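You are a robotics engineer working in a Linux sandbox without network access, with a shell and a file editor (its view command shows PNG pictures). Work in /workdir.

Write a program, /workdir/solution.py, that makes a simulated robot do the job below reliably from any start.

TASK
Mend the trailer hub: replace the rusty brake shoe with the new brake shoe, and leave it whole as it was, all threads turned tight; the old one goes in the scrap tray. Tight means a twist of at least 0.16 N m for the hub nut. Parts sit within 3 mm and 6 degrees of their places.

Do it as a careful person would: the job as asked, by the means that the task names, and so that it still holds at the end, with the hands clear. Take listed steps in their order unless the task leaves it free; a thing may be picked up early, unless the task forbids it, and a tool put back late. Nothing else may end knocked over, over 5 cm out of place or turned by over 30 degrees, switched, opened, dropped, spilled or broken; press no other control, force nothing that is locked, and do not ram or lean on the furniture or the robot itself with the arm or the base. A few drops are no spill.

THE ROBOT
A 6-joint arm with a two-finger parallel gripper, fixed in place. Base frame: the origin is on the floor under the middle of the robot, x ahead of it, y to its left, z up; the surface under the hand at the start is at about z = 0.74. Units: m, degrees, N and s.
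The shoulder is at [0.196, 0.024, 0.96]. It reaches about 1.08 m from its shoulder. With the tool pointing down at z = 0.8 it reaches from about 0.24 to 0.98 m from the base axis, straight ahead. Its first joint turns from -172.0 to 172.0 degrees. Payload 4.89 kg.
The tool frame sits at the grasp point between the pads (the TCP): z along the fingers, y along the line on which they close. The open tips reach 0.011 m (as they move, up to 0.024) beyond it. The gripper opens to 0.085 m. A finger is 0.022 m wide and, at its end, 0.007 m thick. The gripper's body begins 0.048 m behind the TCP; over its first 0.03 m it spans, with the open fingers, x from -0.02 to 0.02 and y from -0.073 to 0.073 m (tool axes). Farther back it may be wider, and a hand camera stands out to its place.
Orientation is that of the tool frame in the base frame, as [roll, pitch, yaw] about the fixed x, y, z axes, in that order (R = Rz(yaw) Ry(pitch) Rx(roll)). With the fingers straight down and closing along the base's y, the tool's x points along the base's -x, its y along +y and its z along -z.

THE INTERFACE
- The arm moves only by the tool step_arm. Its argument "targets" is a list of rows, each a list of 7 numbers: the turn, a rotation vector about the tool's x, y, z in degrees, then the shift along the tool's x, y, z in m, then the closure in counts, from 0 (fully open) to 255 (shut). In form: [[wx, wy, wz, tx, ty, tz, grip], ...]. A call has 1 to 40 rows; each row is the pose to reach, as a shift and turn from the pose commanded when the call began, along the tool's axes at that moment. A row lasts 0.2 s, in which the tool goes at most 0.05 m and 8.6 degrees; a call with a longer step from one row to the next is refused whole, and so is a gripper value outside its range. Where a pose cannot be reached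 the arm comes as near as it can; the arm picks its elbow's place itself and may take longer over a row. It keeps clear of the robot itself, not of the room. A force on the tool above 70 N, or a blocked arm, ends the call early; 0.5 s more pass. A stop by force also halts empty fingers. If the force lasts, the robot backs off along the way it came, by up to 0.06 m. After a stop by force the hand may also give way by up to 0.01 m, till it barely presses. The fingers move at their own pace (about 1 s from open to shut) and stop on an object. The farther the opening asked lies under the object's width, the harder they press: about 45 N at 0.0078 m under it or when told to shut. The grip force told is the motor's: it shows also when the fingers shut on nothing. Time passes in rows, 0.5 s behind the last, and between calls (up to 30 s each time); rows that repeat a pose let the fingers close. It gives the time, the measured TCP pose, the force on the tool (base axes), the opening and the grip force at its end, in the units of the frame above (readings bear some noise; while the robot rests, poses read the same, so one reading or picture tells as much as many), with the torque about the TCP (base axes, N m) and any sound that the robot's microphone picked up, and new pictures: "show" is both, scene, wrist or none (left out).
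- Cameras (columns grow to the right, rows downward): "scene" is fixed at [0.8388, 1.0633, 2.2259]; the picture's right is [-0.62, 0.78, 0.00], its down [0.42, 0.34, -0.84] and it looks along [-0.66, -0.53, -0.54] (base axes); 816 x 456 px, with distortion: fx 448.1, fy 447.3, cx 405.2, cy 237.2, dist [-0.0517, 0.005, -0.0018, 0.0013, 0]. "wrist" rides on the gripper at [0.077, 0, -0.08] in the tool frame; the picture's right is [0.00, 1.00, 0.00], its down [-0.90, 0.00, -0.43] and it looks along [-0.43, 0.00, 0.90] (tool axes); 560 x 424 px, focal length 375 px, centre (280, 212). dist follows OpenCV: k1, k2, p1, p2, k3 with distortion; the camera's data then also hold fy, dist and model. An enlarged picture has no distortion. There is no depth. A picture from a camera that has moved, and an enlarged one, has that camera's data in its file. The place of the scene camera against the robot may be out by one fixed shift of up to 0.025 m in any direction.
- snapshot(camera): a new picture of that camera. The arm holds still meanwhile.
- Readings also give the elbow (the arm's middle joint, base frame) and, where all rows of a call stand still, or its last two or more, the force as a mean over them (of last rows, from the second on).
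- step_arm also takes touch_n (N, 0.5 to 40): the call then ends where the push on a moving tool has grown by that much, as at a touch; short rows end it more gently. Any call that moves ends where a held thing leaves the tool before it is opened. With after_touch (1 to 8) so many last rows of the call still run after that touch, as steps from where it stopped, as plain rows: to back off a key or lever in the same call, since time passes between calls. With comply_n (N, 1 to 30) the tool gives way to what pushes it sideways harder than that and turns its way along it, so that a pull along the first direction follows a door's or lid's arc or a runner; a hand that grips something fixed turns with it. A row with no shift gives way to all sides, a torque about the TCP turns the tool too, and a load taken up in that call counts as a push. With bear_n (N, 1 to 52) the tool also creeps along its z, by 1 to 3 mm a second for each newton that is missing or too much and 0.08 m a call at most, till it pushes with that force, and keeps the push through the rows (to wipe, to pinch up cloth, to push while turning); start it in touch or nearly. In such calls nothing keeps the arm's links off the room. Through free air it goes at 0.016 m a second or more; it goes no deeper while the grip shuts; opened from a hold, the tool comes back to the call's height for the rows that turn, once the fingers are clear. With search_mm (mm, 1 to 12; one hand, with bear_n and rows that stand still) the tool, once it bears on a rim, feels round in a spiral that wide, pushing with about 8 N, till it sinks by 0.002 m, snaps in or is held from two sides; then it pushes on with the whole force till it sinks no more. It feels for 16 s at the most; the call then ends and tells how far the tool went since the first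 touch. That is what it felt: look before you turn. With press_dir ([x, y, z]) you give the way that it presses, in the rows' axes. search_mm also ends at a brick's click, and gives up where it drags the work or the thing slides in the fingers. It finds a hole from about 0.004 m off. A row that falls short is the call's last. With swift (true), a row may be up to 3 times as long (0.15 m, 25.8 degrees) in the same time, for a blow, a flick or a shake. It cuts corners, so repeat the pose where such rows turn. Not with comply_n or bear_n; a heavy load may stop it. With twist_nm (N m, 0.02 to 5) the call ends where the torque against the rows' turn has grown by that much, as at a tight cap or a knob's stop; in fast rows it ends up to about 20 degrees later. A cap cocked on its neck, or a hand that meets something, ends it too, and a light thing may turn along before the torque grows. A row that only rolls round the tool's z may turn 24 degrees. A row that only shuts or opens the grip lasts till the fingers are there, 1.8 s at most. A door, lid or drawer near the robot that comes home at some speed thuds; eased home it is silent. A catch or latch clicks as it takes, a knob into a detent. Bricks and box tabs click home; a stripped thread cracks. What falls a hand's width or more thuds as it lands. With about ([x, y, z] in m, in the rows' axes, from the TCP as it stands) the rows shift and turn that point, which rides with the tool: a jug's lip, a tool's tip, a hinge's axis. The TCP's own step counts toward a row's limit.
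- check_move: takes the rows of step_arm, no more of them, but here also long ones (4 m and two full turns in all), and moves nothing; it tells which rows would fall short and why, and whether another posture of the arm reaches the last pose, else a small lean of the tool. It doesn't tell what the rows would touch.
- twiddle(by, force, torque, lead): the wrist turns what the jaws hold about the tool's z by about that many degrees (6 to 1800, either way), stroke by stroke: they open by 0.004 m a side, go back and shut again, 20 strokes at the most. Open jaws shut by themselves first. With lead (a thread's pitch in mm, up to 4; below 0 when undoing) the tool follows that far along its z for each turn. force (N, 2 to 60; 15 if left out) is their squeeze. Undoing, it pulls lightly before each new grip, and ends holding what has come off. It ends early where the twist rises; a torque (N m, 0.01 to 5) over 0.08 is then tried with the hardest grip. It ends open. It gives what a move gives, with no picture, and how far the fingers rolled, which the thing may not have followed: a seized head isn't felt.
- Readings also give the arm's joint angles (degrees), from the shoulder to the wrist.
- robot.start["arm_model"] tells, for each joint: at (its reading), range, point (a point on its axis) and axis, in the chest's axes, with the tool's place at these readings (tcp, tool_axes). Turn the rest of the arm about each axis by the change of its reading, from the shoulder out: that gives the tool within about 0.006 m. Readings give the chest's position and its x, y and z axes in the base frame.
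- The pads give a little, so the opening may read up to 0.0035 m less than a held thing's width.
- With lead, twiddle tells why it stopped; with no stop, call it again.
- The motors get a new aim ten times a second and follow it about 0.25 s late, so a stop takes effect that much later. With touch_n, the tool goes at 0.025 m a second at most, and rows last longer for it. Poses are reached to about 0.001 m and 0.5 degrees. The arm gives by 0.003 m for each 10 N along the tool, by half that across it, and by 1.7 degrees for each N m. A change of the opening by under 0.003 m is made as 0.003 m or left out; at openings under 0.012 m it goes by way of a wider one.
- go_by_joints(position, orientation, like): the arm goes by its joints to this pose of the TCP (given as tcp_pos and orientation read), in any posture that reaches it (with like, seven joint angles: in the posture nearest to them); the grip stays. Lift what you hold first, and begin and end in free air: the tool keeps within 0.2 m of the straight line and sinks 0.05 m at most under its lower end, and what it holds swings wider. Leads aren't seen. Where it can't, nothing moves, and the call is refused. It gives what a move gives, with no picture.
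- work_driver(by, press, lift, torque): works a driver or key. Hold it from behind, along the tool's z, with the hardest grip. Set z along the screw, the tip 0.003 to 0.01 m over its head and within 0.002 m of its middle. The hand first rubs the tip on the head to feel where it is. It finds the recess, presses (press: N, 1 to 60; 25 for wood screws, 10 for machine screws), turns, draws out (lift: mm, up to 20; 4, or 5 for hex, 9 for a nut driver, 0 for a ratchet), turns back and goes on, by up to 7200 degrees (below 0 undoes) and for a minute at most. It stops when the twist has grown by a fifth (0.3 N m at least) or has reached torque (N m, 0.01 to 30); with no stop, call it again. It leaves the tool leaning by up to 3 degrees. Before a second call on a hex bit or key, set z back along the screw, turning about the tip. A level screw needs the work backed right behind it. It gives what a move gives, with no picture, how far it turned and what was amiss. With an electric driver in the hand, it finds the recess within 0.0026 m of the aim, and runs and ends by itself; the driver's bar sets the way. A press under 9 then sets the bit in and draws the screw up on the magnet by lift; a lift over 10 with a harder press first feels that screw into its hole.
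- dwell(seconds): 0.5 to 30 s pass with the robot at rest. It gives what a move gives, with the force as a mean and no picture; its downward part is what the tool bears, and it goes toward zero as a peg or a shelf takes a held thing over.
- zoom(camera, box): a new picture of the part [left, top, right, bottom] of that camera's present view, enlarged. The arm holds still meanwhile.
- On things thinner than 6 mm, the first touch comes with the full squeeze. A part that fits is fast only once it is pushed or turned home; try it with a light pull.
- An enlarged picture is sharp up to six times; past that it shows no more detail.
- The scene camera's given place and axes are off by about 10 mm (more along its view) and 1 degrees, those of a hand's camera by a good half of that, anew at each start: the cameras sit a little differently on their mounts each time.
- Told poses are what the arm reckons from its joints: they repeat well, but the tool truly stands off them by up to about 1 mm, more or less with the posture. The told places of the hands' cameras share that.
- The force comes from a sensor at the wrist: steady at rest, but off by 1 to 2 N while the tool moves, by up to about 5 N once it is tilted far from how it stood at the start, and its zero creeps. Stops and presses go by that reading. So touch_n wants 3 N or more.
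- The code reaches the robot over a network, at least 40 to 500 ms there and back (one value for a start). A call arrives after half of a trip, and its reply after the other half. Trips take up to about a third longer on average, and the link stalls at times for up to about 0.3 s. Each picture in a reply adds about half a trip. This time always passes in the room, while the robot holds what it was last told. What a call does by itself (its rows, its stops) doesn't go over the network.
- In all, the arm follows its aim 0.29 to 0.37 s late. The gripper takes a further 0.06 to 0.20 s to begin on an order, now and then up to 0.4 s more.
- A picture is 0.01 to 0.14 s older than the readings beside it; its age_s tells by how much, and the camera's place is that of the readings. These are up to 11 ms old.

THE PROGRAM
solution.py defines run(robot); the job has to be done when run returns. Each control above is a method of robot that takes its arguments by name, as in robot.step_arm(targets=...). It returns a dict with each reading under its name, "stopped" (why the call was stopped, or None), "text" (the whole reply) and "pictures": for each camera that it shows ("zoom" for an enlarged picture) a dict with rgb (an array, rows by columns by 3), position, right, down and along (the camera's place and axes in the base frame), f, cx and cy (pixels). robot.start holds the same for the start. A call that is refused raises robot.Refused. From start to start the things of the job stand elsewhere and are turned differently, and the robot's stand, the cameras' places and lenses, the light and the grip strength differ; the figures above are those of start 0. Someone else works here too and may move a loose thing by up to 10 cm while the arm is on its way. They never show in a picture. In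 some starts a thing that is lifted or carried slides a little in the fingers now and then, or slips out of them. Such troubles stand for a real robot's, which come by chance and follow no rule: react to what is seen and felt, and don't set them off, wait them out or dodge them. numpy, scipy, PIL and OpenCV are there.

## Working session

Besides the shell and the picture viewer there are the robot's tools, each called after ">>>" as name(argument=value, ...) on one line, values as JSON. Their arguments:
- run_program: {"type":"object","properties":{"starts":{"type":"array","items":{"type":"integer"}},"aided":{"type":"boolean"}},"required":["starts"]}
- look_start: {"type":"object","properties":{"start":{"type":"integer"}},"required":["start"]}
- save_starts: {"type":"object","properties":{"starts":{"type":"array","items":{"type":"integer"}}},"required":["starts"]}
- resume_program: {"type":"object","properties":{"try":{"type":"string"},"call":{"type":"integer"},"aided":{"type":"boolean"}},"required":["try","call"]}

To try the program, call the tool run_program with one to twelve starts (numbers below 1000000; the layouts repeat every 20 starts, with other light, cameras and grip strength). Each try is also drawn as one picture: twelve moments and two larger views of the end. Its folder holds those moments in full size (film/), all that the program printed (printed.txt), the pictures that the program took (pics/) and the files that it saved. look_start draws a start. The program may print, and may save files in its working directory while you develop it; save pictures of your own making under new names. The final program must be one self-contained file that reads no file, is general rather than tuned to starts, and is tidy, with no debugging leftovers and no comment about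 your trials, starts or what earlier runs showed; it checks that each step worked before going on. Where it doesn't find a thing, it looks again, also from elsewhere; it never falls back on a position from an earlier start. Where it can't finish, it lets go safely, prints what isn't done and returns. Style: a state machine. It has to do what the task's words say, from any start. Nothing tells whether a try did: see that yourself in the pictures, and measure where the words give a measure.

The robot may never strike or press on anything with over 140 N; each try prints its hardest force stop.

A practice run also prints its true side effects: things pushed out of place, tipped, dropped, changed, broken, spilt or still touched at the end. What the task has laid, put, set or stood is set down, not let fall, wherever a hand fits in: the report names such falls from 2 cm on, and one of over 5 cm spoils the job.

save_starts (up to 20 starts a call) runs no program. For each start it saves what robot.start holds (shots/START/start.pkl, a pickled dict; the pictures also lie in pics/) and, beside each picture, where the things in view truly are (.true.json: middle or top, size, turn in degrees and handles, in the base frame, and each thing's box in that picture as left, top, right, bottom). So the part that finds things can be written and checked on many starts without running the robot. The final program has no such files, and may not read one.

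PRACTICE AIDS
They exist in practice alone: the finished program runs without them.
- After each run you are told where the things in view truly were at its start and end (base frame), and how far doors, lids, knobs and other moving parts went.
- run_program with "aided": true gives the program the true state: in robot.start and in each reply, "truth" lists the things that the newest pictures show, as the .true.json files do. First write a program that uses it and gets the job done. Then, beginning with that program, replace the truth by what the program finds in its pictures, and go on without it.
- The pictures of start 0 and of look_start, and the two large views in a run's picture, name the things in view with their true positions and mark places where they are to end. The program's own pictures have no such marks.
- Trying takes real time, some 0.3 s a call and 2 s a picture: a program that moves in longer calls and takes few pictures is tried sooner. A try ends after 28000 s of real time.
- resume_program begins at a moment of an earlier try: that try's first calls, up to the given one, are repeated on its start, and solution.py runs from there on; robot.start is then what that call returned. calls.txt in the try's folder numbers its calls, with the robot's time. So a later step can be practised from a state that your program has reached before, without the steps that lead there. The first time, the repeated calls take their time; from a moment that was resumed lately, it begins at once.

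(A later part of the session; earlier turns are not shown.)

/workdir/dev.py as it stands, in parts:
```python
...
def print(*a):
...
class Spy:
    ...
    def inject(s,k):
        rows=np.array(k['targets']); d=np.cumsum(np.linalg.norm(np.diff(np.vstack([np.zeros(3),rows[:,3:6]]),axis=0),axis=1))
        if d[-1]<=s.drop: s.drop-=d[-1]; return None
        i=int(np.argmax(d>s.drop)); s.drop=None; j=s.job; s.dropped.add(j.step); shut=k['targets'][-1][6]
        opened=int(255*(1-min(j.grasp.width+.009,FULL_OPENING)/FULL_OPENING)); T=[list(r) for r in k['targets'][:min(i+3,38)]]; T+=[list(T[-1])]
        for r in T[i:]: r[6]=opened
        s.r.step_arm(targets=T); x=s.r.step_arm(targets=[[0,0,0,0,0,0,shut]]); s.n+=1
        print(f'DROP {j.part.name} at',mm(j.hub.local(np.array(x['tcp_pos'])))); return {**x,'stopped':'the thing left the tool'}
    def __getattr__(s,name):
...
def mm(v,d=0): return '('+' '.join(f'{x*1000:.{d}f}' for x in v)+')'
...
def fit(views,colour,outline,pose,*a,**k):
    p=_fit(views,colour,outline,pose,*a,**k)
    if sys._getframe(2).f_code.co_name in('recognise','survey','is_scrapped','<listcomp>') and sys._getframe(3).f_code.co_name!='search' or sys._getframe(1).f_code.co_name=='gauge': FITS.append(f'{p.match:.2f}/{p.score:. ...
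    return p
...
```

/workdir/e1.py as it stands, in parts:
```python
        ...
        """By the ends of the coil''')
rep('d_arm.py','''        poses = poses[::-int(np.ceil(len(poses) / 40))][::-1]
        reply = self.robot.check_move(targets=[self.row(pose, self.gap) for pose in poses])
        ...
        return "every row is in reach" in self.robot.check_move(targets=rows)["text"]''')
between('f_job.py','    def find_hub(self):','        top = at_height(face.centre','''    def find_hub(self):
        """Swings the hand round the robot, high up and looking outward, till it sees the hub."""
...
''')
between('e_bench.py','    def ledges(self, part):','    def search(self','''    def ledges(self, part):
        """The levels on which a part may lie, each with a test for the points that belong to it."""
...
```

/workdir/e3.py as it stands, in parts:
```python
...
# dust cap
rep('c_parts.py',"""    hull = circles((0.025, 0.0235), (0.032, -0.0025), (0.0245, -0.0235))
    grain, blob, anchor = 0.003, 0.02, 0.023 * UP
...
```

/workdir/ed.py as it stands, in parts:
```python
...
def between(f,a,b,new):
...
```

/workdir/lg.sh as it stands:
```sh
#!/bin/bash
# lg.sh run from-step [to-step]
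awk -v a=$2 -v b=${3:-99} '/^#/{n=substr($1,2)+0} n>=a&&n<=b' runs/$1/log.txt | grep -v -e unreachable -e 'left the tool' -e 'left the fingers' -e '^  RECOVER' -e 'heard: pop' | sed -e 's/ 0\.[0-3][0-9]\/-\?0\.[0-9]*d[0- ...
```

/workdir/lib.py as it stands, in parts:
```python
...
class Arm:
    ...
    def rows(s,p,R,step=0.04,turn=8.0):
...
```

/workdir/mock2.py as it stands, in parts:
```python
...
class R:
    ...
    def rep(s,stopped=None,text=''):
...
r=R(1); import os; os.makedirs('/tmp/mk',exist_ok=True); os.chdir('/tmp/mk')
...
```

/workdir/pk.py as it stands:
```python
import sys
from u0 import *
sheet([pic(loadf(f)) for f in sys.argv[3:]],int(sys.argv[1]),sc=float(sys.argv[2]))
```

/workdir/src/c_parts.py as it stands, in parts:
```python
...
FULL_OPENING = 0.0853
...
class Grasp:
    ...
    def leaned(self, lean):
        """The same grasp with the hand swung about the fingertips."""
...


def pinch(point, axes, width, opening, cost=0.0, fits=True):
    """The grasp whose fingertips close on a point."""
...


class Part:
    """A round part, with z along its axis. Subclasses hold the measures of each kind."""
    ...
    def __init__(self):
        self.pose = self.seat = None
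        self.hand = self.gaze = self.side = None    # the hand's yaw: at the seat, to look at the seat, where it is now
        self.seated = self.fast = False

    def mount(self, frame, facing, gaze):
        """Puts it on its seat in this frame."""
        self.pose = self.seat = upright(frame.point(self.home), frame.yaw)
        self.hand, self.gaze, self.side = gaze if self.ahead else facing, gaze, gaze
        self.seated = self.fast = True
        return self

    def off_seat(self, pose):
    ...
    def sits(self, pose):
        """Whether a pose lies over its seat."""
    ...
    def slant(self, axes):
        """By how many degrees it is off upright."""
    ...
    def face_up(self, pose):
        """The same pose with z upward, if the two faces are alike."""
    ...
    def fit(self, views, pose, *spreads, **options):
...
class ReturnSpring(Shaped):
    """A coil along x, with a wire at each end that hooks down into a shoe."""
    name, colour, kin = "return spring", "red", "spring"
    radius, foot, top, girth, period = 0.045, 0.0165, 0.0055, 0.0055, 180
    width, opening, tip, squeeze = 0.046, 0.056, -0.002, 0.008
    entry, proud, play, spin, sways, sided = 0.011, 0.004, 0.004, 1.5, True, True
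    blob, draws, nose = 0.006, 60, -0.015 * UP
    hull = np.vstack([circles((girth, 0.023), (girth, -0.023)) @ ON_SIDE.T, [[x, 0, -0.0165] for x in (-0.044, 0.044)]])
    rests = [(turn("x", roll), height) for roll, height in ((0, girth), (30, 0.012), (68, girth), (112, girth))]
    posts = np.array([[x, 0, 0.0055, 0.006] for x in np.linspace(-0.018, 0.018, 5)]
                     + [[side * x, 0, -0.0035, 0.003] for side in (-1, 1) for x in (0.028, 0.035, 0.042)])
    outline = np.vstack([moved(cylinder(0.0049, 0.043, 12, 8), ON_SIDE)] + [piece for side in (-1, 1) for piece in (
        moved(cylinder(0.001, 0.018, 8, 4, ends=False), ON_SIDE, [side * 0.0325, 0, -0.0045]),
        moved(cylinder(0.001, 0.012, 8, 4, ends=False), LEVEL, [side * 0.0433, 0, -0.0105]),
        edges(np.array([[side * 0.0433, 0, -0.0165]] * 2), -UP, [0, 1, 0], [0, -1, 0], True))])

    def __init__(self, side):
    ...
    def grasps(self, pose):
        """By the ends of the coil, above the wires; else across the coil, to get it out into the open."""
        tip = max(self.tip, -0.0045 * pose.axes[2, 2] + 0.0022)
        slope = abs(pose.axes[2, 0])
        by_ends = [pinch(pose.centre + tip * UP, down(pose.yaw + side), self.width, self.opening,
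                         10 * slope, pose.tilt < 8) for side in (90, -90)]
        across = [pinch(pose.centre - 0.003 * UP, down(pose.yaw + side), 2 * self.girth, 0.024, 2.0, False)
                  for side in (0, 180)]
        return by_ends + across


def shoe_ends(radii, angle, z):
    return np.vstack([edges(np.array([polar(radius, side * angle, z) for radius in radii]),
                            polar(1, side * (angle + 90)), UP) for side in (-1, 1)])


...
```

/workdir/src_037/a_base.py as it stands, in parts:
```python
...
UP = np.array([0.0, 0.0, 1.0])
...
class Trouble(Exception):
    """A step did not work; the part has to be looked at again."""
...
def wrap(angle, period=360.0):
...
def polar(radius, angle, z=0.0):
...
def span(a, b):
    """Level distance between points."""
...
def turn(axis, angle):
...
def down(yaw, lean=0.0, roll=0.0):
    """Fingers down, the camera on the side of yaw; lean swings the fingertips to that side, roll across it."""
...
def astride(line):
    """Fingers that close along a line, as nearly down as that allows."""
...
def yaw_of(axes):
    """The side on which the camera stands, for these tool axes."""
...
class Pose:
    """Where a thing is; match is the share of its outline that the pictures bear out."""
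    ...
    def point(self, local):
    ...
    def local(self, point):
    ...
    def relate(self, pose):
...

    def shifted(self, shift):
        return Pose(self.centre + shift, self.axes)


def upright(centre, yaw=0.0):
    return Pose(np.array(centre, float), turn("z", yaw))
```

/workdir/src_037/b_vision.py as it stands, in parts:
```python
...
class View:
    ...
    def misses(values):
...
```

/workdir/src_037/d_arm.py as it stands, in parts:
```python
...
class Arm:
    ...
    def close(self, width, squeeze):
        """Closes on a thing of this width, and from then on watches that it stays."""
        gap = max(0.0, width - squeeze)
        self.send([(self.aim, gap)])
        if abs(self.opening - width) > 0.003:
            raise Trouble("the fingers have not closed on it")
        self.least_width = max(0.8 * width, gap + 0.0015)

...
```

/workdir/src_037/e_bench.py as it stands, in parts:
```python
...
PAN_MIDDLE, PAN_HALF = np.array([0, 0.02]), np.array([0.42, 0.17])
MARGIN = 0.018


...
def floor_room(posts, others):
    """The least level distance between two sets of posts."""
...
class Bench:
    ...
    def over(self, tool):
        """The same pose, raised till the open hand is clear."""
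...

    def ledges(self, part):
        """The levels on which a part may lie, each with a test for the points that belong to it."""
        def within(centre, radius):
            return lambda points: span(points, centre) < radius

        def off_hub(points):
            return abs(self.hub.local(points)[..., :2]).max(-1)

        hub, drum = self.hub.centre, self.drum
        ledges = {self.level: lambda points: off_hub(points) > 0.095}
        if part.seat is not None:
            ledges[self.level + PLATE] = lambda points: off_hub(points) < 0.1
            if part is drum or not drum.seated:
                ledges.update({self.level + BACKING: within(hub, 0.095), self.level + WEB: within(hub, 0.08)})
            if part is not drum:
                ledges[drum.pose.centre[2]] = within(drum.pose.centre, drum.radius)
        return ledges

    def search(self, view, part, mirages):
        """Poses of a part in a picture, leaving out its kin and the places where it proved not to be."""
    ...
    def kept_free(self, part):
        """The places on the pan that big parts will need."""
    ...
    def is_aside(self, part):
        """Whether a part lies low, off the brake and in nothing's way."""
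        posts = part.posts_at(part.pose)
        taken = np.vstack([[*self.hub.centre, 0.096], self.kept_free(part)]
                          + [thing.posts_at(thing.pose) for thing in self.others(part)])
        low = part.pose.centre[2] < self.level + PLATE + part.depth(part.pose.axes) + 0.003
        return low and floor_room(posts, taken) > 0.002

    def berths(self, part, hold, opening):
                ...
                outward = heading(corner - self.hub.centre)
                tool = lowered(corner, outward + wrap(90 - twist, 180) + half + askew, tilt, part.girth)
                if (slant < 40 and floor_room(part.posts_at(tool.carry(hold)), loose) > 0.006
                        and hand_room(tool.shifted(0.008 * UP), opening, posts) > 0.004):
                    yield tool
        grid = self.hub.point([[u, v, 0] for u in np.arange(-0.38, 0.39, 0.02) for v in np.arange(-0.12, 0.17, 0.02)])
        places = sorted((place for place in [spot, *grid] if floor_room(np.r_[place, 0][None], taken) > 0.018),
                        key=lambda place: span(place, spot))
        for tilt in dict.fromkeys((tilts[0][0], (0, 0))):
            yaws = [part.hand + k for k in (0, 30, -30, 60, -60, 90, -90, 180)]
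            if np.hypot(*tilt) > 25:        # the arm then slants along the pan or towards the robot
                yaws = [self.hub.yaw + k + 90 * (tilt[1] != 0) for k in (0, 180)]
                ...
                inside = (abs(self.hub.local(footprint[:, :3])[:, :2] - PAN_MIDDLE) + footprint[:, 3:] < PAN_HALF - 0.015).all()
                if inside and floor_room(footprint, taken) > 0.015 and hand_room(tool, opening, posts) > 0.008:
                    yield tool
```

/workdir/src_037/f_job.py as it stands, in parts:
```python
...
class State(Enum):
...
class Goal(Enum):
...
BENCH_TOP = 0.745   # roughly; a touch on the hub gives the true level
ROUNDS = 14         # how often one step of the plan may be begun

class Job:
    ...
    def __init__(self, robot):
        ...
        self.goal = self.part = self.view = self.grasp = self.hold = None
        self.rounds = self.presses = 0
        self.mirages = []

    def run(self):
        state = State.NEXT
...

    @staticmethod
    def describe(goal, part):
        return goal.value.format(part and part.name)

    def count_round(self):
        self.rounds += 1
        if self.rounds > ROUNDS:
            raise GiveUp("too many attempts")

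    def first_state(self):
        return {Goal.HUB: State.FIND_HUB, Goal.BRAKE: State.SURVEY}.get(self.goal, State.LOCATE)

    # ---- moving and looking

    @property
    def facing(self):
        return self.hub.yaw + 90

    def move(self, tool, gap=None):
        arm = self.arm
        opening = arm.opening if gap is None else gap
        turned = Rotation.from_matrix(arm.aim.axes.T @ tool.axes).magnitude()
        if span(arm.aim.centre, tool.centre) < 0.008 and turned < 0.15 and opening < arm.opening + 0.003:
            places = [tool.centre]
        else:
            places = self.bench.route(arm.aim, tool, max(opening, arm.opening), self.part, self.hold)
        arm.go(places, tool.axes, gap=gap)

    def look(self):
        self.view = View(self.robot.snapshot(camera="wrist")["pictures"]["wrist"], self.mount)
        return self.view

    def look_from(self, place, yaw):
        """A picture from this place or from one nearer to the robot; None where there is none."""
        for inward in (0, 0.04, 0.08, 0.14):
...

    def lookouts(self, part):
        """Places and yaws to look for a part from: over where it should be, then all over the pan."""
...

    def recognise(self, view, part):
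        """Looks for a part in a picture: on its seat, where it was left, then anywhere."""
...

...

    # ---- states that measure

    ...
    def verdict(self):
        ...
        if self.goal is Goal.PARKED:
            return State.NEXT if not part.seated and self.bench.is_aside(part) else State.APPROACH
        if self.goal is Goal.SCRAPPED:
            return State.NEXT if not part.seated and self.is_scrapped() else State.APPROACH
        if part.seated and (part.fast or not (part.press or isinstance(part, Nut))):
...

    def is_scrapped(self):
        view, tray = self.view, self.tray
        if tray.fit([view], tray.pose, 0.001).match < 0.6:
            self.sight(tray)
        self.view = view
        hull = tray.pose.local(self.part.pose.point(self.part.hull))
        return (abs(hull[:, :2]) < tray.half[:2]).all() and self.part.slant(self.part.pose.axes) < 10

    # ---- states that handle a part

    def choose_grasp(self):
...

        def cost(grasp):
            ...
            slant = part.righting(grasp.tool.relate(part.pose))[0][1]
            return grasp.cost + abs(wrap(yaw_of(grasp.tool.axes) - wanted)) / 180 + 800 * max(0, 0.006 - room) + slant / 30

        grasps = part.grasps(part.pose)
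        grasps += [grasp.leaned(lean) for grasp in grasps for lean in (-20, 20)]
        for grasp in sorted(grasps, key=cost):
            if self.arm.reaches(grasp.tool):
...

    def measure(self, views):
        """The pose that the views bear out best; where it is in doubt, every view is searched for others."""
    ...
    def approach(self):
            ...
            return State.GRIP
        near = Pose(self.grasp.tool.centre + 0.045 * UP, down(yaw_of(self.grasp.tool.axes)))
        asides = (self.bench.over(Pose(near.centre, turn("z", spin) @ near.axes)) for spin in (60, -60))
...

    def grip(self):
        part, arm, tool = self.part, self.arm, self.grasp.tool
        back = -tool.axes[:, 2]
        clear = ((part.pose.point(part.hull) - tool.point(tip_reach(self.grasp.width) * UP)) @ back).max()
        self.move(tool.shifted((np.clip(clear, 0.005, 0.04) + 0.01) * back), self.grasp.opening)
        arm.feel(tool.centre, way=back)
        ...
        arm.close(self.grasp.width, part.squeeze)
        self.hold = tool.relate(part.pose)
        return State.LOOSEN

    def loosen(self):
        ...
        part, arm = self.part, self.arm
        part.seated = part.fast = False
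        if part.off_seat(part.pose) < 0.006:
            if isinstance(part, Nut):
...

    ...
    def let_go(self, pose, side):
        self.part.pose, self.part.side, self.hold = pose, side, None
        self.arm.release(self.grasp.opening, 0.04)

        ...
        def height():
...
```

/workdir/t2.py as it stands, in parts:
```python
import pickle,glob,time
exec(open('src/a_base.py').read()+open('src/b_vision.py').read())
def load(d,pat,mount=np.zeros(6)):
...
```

View /workdir/m.png

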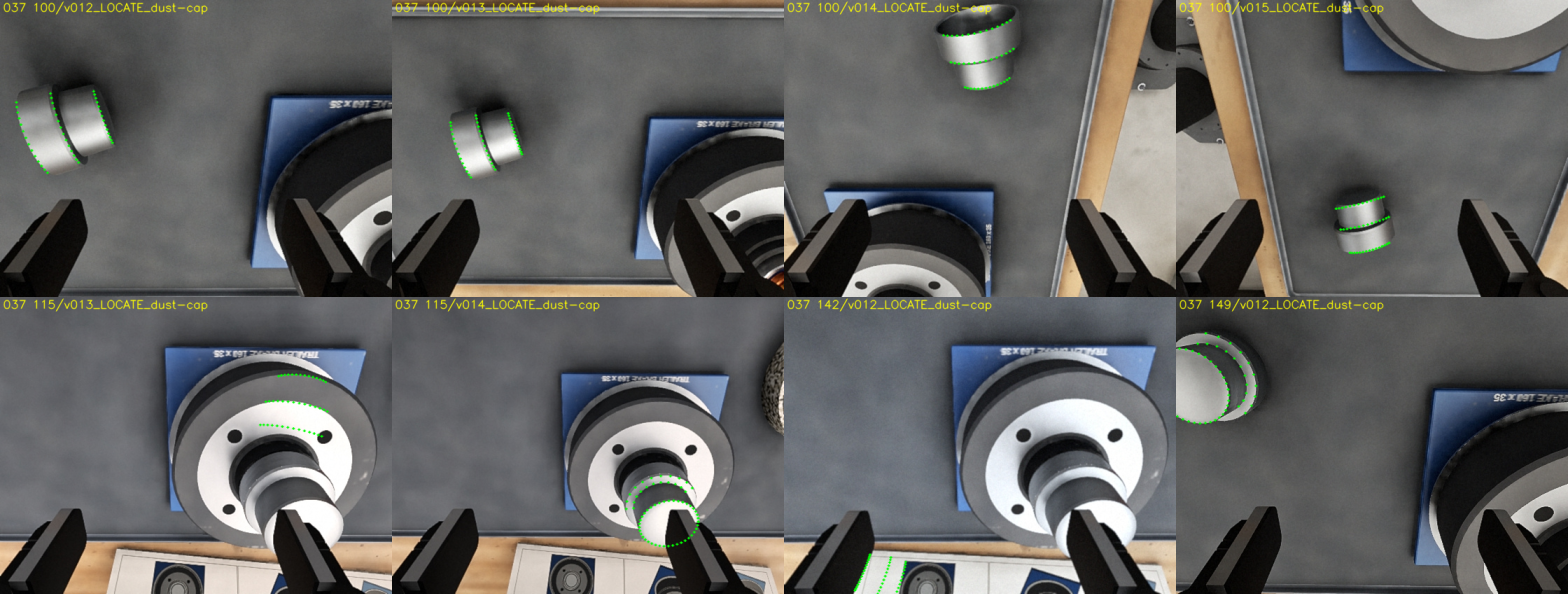

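```bash
cd /workdir && cat > e4.py <<'E'
from ed import *
rep('c_parts.py',"""        self.seated = self.fast = False

    def mount""","""        self.sure = self.seated = self.fast = False     # its pose is no mere guess; it is on its seat; it is home

    def mount""")
rep('c_parts.py',"""        self.seated = self.fast = True
        return self""","""        self.sure = self.seated = self.fast = True
        return self""")
rep('c_parts.py',"(68, girth), (112, girth))]","(68, girth), (105, girth), (145, girth))]")
between('c_parts.py','''        """By the ends of the coil, above the wires''',"\n\ndef shoe_ends",'''        """By the ends of the coil, over the wires; else across the coil or by a hook, to get it into the open."""
        grasps = [pinch(pose.centre - 0.003 * UP, down(pose.yaw + half), 2 * self.girth, 0.022, 2, False) for half in (0, 180)]
        for axes in (astride(way * pose.axes[:, 0]) for way in (-1, 1)):
            tip = max(self.tip, 0.0045 * pose.axes[:, 2] @ axes[:, 2] + 0.0022)
            if tip < 0.0035:
                grasps.append(pinch(pose.centre - tip * axes[:, 2], axes, self.width, self.opening, fits=pose.tilt < 8))
        for x, ahead, yaw in product((-0.0433, 0.0433), (-0.006, 0.006), pose.yaw + np.arange(0, 360, 45)):
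            if pose.tilt > 105:
                grasps.append(pinch(pose.point([x, 0, -0.009]) + polar(ahead, yaw, -0.002), down(yaw), 0.002, 0.015, 2.5, False))
        return grasps
''')
# bench
rep('e_bench.py',"MARGIN = 0.018\n","CAMERA = np.array([0.077, 0, -0.08])\nMARGIN = 0.018\n")
rep('e_bench.py','''    def ledges(self, part):''','''    def hidden(self, part, tool):
        """The share of a part that other things hide from the hand's camera."""
        posts = self.posts(part)
        sights = np.linspace(part.pose.point(part.hull[::3]), tool.point(CAMERA), 30)[1:, :, None]
        return ((span(sights, posts[:, :3]) < posts[:, 3]) & (sights[..., 2] < posts[:, 2])).any((0, 2)).mean()

    def ledges(self, part):''')
rep('e_bench.py',"[[*self.hub.centre, 0.096], self.kept_free(part)]","[[*self.hub.centre, 0.092], self.kept_free(part)]")
rep('e_bench.py',"floor_room(posts, taken) > 0.002","floor_room(posts, taken) > 0.006")
rep('e_bench.py',"for tilt in dict.fromkeys((tilts[0][0], (0, 0))):","for tilt, room in product(dict.fromkeys((tilts[0][0], (0, 0))), (0.015, 0.004)):")
rep('e_bench.py',"if inside and floor_room(footprint, taken) > 0.015 and","if inside and floor_room(footprint, taken) > room and")
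# job
between('f_job.py',"    def recognise(self, view, part):","    # ---- states that measure",'''    @staticmethod
    def confirm(view, part):
        """Whether a picture shows a part on its seat or where it was left."""
        if part.seat is not None and part.off_seat(part.pose) < 0.04:
            pose = part.fit([view], part.seat, 0.001, spin=part.spin)
            if pose.match > 0.5 and part.sits(pose):
                part.pose, part.sure, part.seated = Pose(part.seat.centre, pose.axes), True, True
                return True
        if part.sure and not part.seated:
            pose = part.fit([view], part.pose, 0.002, spin=3)
            if pose.match > 0.7 and span(pose.centre, part.pose.centre) < 0.005:
                part.pose = pose
                return True
        return False

    def sight(self, part):
        """Looks from place to place till a part is plain to see; failing that, takes the best find."""
        finds = []
        for place, yaw in list(self.lookouts(part)):
            view = self.look_from(place, yaw)
            if view is None:
                continue
            if part.pose is not None and self.confirm(view, part):
                return
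            finds += [(pose, view, yaw) for pose in self.bench.search(view, part, self.mirages) if pose.match > 0.62][:1]
            if finds and finds[-1][0].match > 0.82:
                break
        if not finds:
            self.mirages, self.rounds = [], self.rounds + ROUNDS // 3
            raise Trouble(f"the {part.name} is nowhere to be seen")
        pose, self.view, part.side = max(finds, key=lambda find: find[0].match + find[0].score)
        part.pose, part.sure, part.seated = part.face_up(pose), False, False

''')
rep('f_job.py',"ROUNDS = 14  ","ROUNDS = 20  ")
rep('f_job.py',"""        self.rounds = self.presses = 0
        self.mirages = []

    def run""","""        self.rounds = self.presses = 0
        self.mirages, self.misses = [], []      # places where the part proved not to be, and grasps that failed

    def run""")
rep('f_job.py',"""        self.mirages = []
        return self.first_state()""","""        self.mirages, self.misses = [], []
        return self.first_state()""")
rep('f_job.py',"State.NEXT if not part.seated and self.bench.is_aside(part) else","State.NEXT if part.sure and self.bench.is_aside(part) else")
rep('f_job.py',"State.NEXT if not part.seated and self.is_scrapped() else","State.NEXT if part.sure and self.is_scrapped() else")
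between('f_job.py',"    def is_scrapped(self):","    # ---- states that handle a part",'''    def is_scrapped(self):
        view, tray, shoe = self.view, self.tray, self.part
        if span(shoe.pose.centre, tray.pose.centre) < 0.2 and tray.fit([view], tray.pose, 0.001).match < 0.6:
            self.sight(tray)
            self.view = view
        return (abs(tray.pose.local(shoe.pose.point(shoe.hull))[:, :2]) < tray.half[:2]).all()

''')
rep('f_job.py',"""            return grasp.cost + abs(wrap(yaw_of(grasp.tool.axes) - wanted)) / 180 + 800 * max(0, 0.006 - room) + slant / 30
""","""            failed = sum(miss.is_near(grasp.tool) for miss in self.misses if not part.seated)
            swing = abs(wrap(yaw_of(grasp.tool.axes) - wanted))
            return grasp.cost + 800 * max(0, 0.006 - room) + slant / 30 + 2 * failed + swing / 180
""")
rep('a_base.py',"""    def shifted(self, shift):
        return Pose(self.centre + shift, self.axes)
""","""    def shifted(self, shift):
        return Pose(self.centre + shift, self.axes)

    def is_near(self, pose):
        \"\"\"Whether two poses differ by little but their height.\"\"\"
        return span(self.centre, pose.centre) < 0.008 and Rotation.from_matrix(self.axes.T @ pose.axes).magnitude() < 0.15
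""")
rep('f_job.py',"""        turned = Rotation.from_matrix(arm.aim.axes.T @ tool.axes).magnitude()
        if span(arm.aim.centre, tool.centre) < 0.008 and turned < 0.15 and opening""","""        if arm.aim.is_near(tool) and opening""")
between('f_job.py',"        near = Pose(self.grasp.tool.centre + 0.045 * UP","    def grip(self):",'''        tools = [self.bench.over(Pose(self.grasp.tool.centre + 0.045 * UP, down(yaw_of(self.grasp.tool.axes) + spin)))
                 for spin in (0, 60, -60, 120, -120, 180)]
        tools.sort(key=lambda tool: round(4 * self.bench.hidden(part, tool)))
        for tool in list(islice(filter(self.arm.reaches, tools), 2))[::-1]:
            self.move(tool, FULL_OPENING)
            views.append(self.look())
        pose = self.measure(views)
        matches = [part.fit([view], pose, 0.0003, rounds=2).match for view in views]
        part.sure, part.side = min(max(matches[:-1], default=0), matches[-1]) > 0.45, yaw_of(self.arm.aim.axes)
        if not part.sure:
            self.mirages.append(np.r_[part.pose.point(part.anchor), 0.006])
            raise Trouble("it is not where it seemed to be")
        part.pose = part.face_up(pose)
        part.seated = part.sits(pose) and abs(pose.centre[2] - part.seat.centre[2]) < 0.002 and part.slant(pose.axes) < 4
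        state = self.verdict()
        if state is not State.APPROACH:
            return state
        self.grasp = self.choose_grasp()
        return State.GRIP

''')
rep('f_job.py',"""        back = -tool.axes[:, 2]
""","""        back = -tool.axes[:, 2]
        self.misses.append(tool)
""")
rep('f_job.py',"""        self.hold = tool.relate(part.pose)
        return State.LOOSEN""","""        self.misses.pop()
        self.hold = tool.relate(part.pose)
        return State.LOOSEN""")
rep('f_job.py',"""        part.seated = part.fast = False
        if part.off_seat""","""        part.sure = part.seated = part.fast = False
        if part.off_seat""")
rep('f_job.py',"self.part.pose, self.part.side, self.hold = pose, side, None","self.part.pose, self.part.side, self.part.sure, self.hold = pose, side, True, None")
E
python e4.py
python - <<'E'
s=open('/workdir/dev.py').read()
s=s.replace("in('recognise','survey'","in('confirm','survey'")
s=s.replace("print(f'DROP {j.part.name} at',mm(j.hub.local(np.array(x['tcp_pos']))))","print(f'DROP {j.part.name} at',mm(j.hub.local(j.arm.aim.point(rows[i,3:6]))))")
open('/workdir/dev.py','w').write(s)
E
cat > drop1.py <<'E'
SKIP=True
def DROP(J,r):
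    if r.random()>(.9 if isinstance(J.part,Shoe) else .25 if J.goal is Goal.PARKED and J.part in J.hub_parts else .6): return None
    return r.uniform(.03,.38 if isinstance(J.part,(Shoe,ReturnSpring,Drum,DustCap)) else .16 if J.part.ahead else .25)
def prepare(J,spy):
    f=J.count_round
    def count_round():
        if sys._getframe(1).f_code.co_name=='run': J.rounds+=1
        else: f()
    J.count_round=count_round
    global ROUNDS; ROUNDS=12
E
./mk.sh && python mock2.py | tail -3
cat > ck.sh <<'E'
#!/bin/bash
# ck.sh run step [extras] : builds a solution that resumes at that step; prints the call number
f=$(ls runs/$1/ck$2_*.ck); echo "CHECKPOINT='$(base64 -w0 $f)'" > ck.py; shift; shift; ./mk.sh ck.py $@; echo $f
E
chmod +x ck.sh; grep -n -A2 'DROP return' runs/037_start1{15,42,49}/log.txt | cut -c1-150; sed -n '262,270p' runs/037_start142/calls.txt | cut -c1-150; wc -l runs/037_start142/calls.txt
```

```text
The hub has its new shoe and is whole again; the rusty shoe is in the scrap tray.
END t 721.6244313725537 calls 462
runs/037_start115/log.txt:78:DROP return spring at (45 62 181)
runs/037_start115/log.txt-79-      [246] step_arm [] the thing left the tool F [-1.4, -0.7, 0.8] w 0.038 at (45 62 181)
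runs/037_start115/log.txt-80-  SET_DOWN v39 (45 62 181)
--
runs/037_start142/log.txt:84:DROP return spring at (11 47 201)
runs/037_start142/log.txt-85-      [242] step_arm [] the thing left the tool F [-0.2, 0.0, 0.1] w 0.0381 at (11 47 201)
runs/037_start142/log.txt-86-  SET_DOWN v38 (11 47 201)
--
runs/037_start142/log.txt:96:DROP return spring at (-23 -7 201)
runs/037_start142/log.txt-97-      [269] step_arm [] the thing left the tool F [0.8, 0.7, 0.3] w 0.0381 at (-23 -7 201)
runs/037_start142/log.txt-98-  SET_DOWN v41 (-23 -7 201)
--
runs/037_start149/log.txt:92:DROP return spring at (23 52 202)
runs/037_start149/log.txt-93-      [256] step_arm [] the thing left the tool F [0.5, 0.0, 0.0] w 0.0381 at (23 52 202)
runs/037_start149/log.txt-94-  SET_DOWN v42 (23 52 202)
--
runs/037_start149/log.txt:104:DROP return spring at (-39 -59 193)
runs/037_start149/log.txt-105-      [283] step_arm [] the thing left the tool F [0.5, 0.7, -0.1] w 0.0381 at (-39 -59 193)
runs/037_start149/log.txt-106-  SET_DOWN v45 (-39 -59 193)
262 415.1 s check_move
263 419.5 s step_arm
264 421.5 s step_arm
265 423.8 s step_arm
266 425.0 s step_arm
267 425.2 s check_move
268 427.4 s step_arm
269 428.8 s step_arm
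270 430.7 s step_arm
311 runs/037_start142/calls.txt
```

```bash
cd /workdir && cat > res.py <<'E'
Part.sure=True
def prepare(J,spy):
    p=J.plan[J.step+1][1]; p.seated=p.sure=p.fast=False; J.arm.aim=J.arm.pose; J.arm.gap=J.arm.opening
    J.plan=J.plan[:J.step+2]+[(Goal.FITTED,p)]*(J.plan[J.step+1][0] is Goal.PARKED)
E
./ck.sh 037_start142 12 res.py
```

```text
runs/037_start142/ck12_258.ck
```

>>> resume_program(try="037_start142", call=269, aided=true)

```text
start 142: the program ran to its end; ended at 966 s after 144 calls; force stops 0; side effects: none; picture: runs/038_start142/film.png
truly, at the start (base frame, m): brake shoe middle [0.792, -0.002, 0.761], turned 33.0 degrees; brake drum middle [0.735, -0.212, 0.815], turned -135.0 degrees; dust cap middle [0.735, -0.212, 0.87], turned -135.0 degrees; shoe scrap top [0.919, 0.078, 0.749], turned -135.0 degrees; stub axle stand middle [0.735, -0.212, 0.816], turned -135.0 degrees
truly, at the end (base frame, m): brake shoe middle [0.77, -0.179, 0.791], turned 46.0 degrees; return spring middle [0.735, -0.103, 0.758], turned -180.0 degrees; brake shoe middle [0.792, -0.002, 0.761], turned 33.0 degrees; steady spring middle [0.629, -0.299, 0.751], turned -137.0 degrees; return spring middle [0.748, -0.243, 0.787], turned -170.0 degrees; large bearing middle [0.735, -0.212, 0.79], turned -135.0 degrees; spacer tube middle [0.735, -0.212, 0.823], turned -135.0 degrees; brake drum middle [0.585, -0.428, 0.783], turned -135.0 degrees; small bearing middle [0.526, -0.229, 0.752], turned -165.0 degrees; thrust washer middle [0.659, -0.089, 0.748], turned -134.0 degrees; hub nut middle [0.585, -0.139, 0.753], turned -135.0 degrees; dust cap middle [0.481, -0.305, 0.769], turned -133.0 degrees; rusty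 brake shoe middle [0.702, -0.247, 0.791], turned -135.0 degrees; shoe scrap top [0.919, 0.078, 0.749], turned -135.0 degrees; stub axle stand middle [0.735, -0.212, 0.816], turned -135.0 degrees; brake pan middle [0.721, -0.198, 0.746], turned -135.0 degrees
take off the return spring: the fingers met something on their way
Giving up: too many attempts. Not done: take off the return spring; fit the return spring
END t 965.9 calls 144
```

```bash
cd /workdir; r=$(ls runs | tail -1); echo $r; ./lg.sh $r 0
```

```text
038_start142
#12 take off the return spring t=0 call=0
  LOCATE v0 S[0.86/0.36] (-5 -31 31) tilt 60 err(2 1 -6) tt 145
  APPROACH v1 S[0.86/0.36] S[0.77/0.34] S[0.80/0.36] (-15 -29 52) tilt 145 err(-1 -1 1) tt 145
  GRIP w=0.0 yaw -117 lean 0 cost 2.5 fits False
  LOCATE v3 S[0.98/0.39] (-7 -22 42) tilt 94 err(-0 -1 -1) tt 115
  APPROACH v4 S[0.98/0.39] S[0.98/0.44] S[0.95/0.40] (-9 -23 47) tilt 116 err(-0 -1 1) tt 115
  GRIP w=0.0151 yaw -124 lean 20 cost 4.5 fits False
take off the return spring: the fingers met something on their way
  LOCATE v6 0.97/0.40d0.2t116 (-9 -23 47) tilt 116 err(-0 -1 1) tt 112
  APPROACH v7 S[0.97/0.40] S[0.98/0.40] S[0.98/0.43] (-8 -23 46) tilt 113 err(-0 -1 0) tt 112
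  GRIP w=0.0145 yaw 55 lean 20 cost 4.5 fits False
take off the return spring: the fingers met something on their way
  LOCATE v9 0.98/0.43d0.3t113 (-8 -23 46) tilt 113 err(-0 -1 0) tt 112
  APPROACH v10 S[0.98/0.43] S[0.98/0.43] S[1.00/0.42] (-8 -23 45) tilt 113 err(-0 -1 -1) tt 112
  GRIP w=0.0156 yaw -125 lean 20 cost 4.5 fits False
take off the return spring: the fingers met something on their way
  LOCATE v12 0.98/0.41d0.4t113 (-8 -23 45) tilt 113 err(-0 -1 -1) tt 112
  APPROACH v13 S[0.98/0.42] S[0.94/0.41] S[0.83/0.37] (-8 -23 46) tilt 115 err(0 -1 -0) tt 112
  GRIP w=0.016 yaw -170 lean 20 cost 4.5 fits False
take off the return spring: the fingers met something on their way
  LOCATE v15 0.95/0.40d0.2t115 (-8 -23 46) tilt 115 err(-0 -1 -0) tt 112
  APPROACH v16 S[0.98/0.42] S[1.00/0.43] S[0.80/0.35] (-9 -23 46) tilt 111 err(-0 -1 0) tt 112
  GRIP w=0.0145 yaw 55 lean 20 cost 4.5 fits False
take off the return spring: the fingers met something on their way
  LOCATE v18 0.70/0.33d0.1t111 (-9 -23 46) tilt 111 err(-0 -1 0) tt 112
  APPROACH v19 S[0.72/0.32] S[0.95/0.41] S[0.78/0.34] (-9 -23 46) tilt 113 err(-0 -1 -0) tt 112
  GRIP w=0.0148 yaw -35 lean 0 cost 2.5 fits False
take off the return spring: the fingers met something on their way
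  LOCATE v21 0.70/0.33d0.3t113 (-9 -23 46) tilt 113 err(-0 -1 -0) tt 112
  APPROACH v22 S[0.69/0.33] S[0.95/0.39] S[0.70/0.34] (-9 -23 45) tilt 110 err(-0 -1 -0) tt 112
  GRIP w=0.0151 yaw 10 lean 20 cost 4.5 fits False
take off the return spring: the fingers met something on their way
  LOCATE v24 0.70/0.32d0.1t110 (-9 -23 45) tilt 110 err(-0 -1 -0) tt 112
  APPROACH v25 S[0.69/0.32] S[0.94/0.37] S[0.72/0.31] (-9 -23 45) tilt 110 err(-0 -1 0) tt 112
  GRIP w=0.0145 yaw -35 lean 0 cost 2.5 fits False
take off the return spring: the fingers met something on their way
  LOCATE v27 0.70/0.33d0.1t110 (-9 -23 45) tilt 110 err(-0 -1 0) tt 112
  APPROACH v28 S[0.72/0.33] S[0.77/0.34] S[0.95/0.40] (-9 -23 46) tilt 113 err(-0 -1 0) tt 112
  GRIP w=0.0145 yaw -170 lean 0 cost 2.5 fits False
take off the return spring: the fingers met something on their way
Giving up: too many attempts. Not done: take off the return spring; fit the return spring
END t 965.9 calls 144
```

```bash
cd /workdir && head -12 runs/038_start142/log.txt | cut -c1-170; python pk.py 4 0.85 runs/038_start142/v00[2345]*.pkl
```

```text
#12 take off the return spring t=0 call=0
  LOCATE v0 0.17/0.04d0.6t0 S[0.86/0.36] (-5 -31 31) tilt 60 err(2 1 -6) true tilt 145
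  APPROACH v1 S[0.86/0.36] S[0.77/0.34] S[0.80/0.36] (-15 -29 52) tilt 145 err(-1 -1 1) true tilt 145
  GRIP w=0.0 yaw -117 lean 0 cost 2.5 fits False
take off the return spring: it has left the fingers
  RECOVER v3 (26 -46 136)
  LOCATE v3 0.20/0.05d0.5t0 S[0.98/0.39] (-7 -22 42) tilt 94 err(-0 -1 -1) true tilt 115
  APPROACH v4 S[0.98/0.39] S[0.98/0.44] S[0.95/0.40] (-9 -23 47) tilt 116 err(-0 -1 1) true tilt 115
  GRIP w=0.0151 yaw -124 lean 20 cost 4.5 fits False
take off the return spring: the fingers met something on their way
  RECOVER v6 (13 -68 126)
  LOCATE v6 0.19/0.05d2.4t0 0.97/0.40d0.2t116 (-9 -23 47) tilt 116 err(-0 -1 1) true tilt 112
```

View /workdir/m.png

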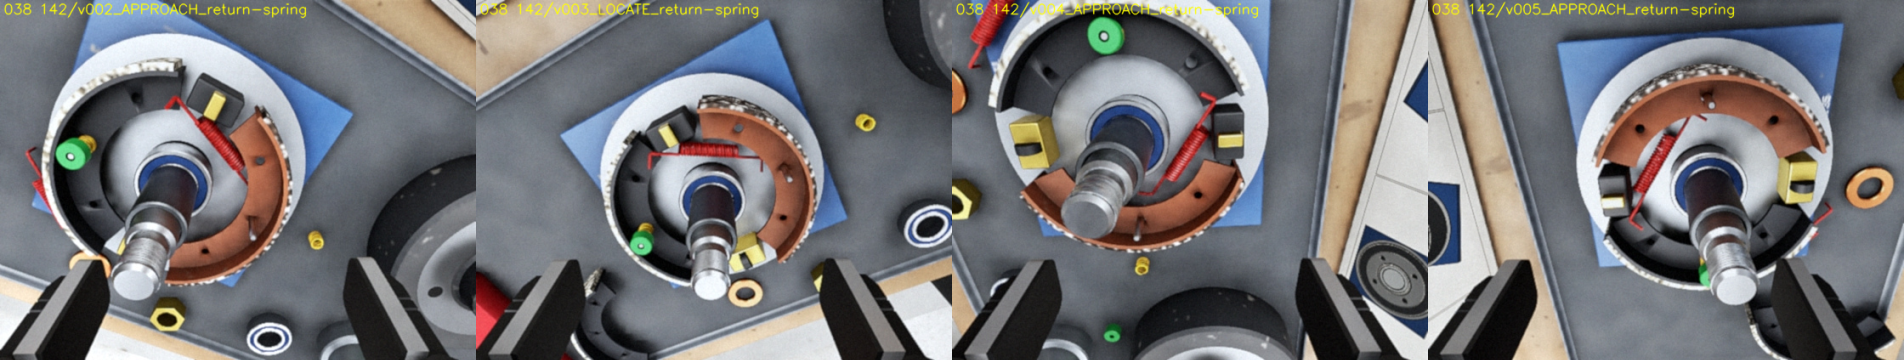

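```bash
cd /workdir && python - <<'E'
from ed import *
rep('d_arm.py',"self.least_width = max(0.8 * width, gap + 0.0015)","self.least_width = min(max(0.8 * width, gap + 0.0015), width - 0.0025)")
rep('c_parts.py',"""        for axes in (astride(way * pose.axes[:, 0]) for way in (-1, 1)):
            tip = max(self.tip, 0.0045 * pose.axes[:, 2] @ axes[:, 2] + 0.0022)
            if tip < 0.0035:
                grasps.append(pinch(pose.centre - tip * axes[:, 2], axes, self.width, self.opening, fits=pose.tilt < 8))
""","""        for way, lean in product((-1, 1), range(-30, 31, 10)):
            axes = astride(way * pose.axes[:, 0]) @ turn("y", lean)
            tip = max(self.tip, 0.0045 * pose.axes[:, 2] @ axes[:, 2] + 0.0022)
            if tip < 0.0035:
                grasps.append(pinch(pose.centre - tip * axes[:, 2], axes, self.width, self.opening,
                                    abs(lean) / 20, pose.tilt < 8 and not lean))
""")
rep('c_parts.py',"if pose.tilt > 105:","if pose.tilt > 125:")
rep('f_job.py',"        grasps += [grasp.leaned(lean) for grasp in grasps for lean in (-20, 20)]\n","        grasps += [grasp.leaned(lean) for grasp in grasps for lean in (-20, 20) if not isinstance(part, ReturnSpring)]\n")
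E
./ck.sh 037_start142 12 res.py
```

```text
runs/037_start142/ck12_258.ck
```

>>> resume_program(try="037_start142", call=269, aided=true)

```text
start 142: the program ran to its end; ended at 1502 s after 459 calls; force stops 0; side effects: none; picture: runs/039_start142/film.png
truly, at the start (base frame, m): brake shoe middle [0.792, -0.002, 0.761], turned 33.0 degrees; brake drum middle [0.735, -0.212, 0.815], turned -135.0 degrees; dust cap middle [0.735, -0.212, 0.87], turned -135.0 degrees; shoe scrap top [0.919, 0.078, 0.749], turned -135.0 degrees; stub axle stand middle [0.735, -0.212, 0.816], turned -135.0 degrees
truly, at the end (base frame, m): brake shoe middle [0.769, -0.178, 0.791], turned 45.0 degrees; steady spring middle [0.777, -0.17, 0.799], turned -135.0 degrees; return spring middle [0.735, -0.103, 0.758], turned -180.0 degrees; brake shoe middle [0.792, -0.002, 0.761], turned 33.0 degrees; return spring middle [0.765, -0.242, 0.794], turned 45.0 degrees; large bearing middle [0.735, -0.212, 0.79], turned -135.0 degrees; spacer tube middle [0.735, -0.212, 0.823], turned -135.0 degrees; brake drum middle [0.585, -0.428, 0.783], turned -135.0 degrees; small bearing middle [0.526, -0.229, 0.752], turned -165.0 degrees; thrust washer middle [0.659, -0.089, 0.748], turned -134.0 degrees; steady cap middle [0.778, -0.17, 0.812], turned -135.0 degrees; hub nut middle [0.585, -0.139, 0.753], turned -135.0 degrees; dust cap middle [0.481, -0.305, 0.769], turned -133.0 degrees; rusty brake shoe middle [0.702, -0.247, 0.791], turned -139.0 degrees; shoe scrap top [0.919, 0.078, 0.749], turned -135.0 degrees; stub axle stand middle [0.735, -0.212, 0.816], turned -135.0 degrees
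fit the return spring: it does not go onto its seat
The hub has its new shoe and is whole again; the rusty shoe is in the scrap tray.
END t 1501.8 calls 459
```

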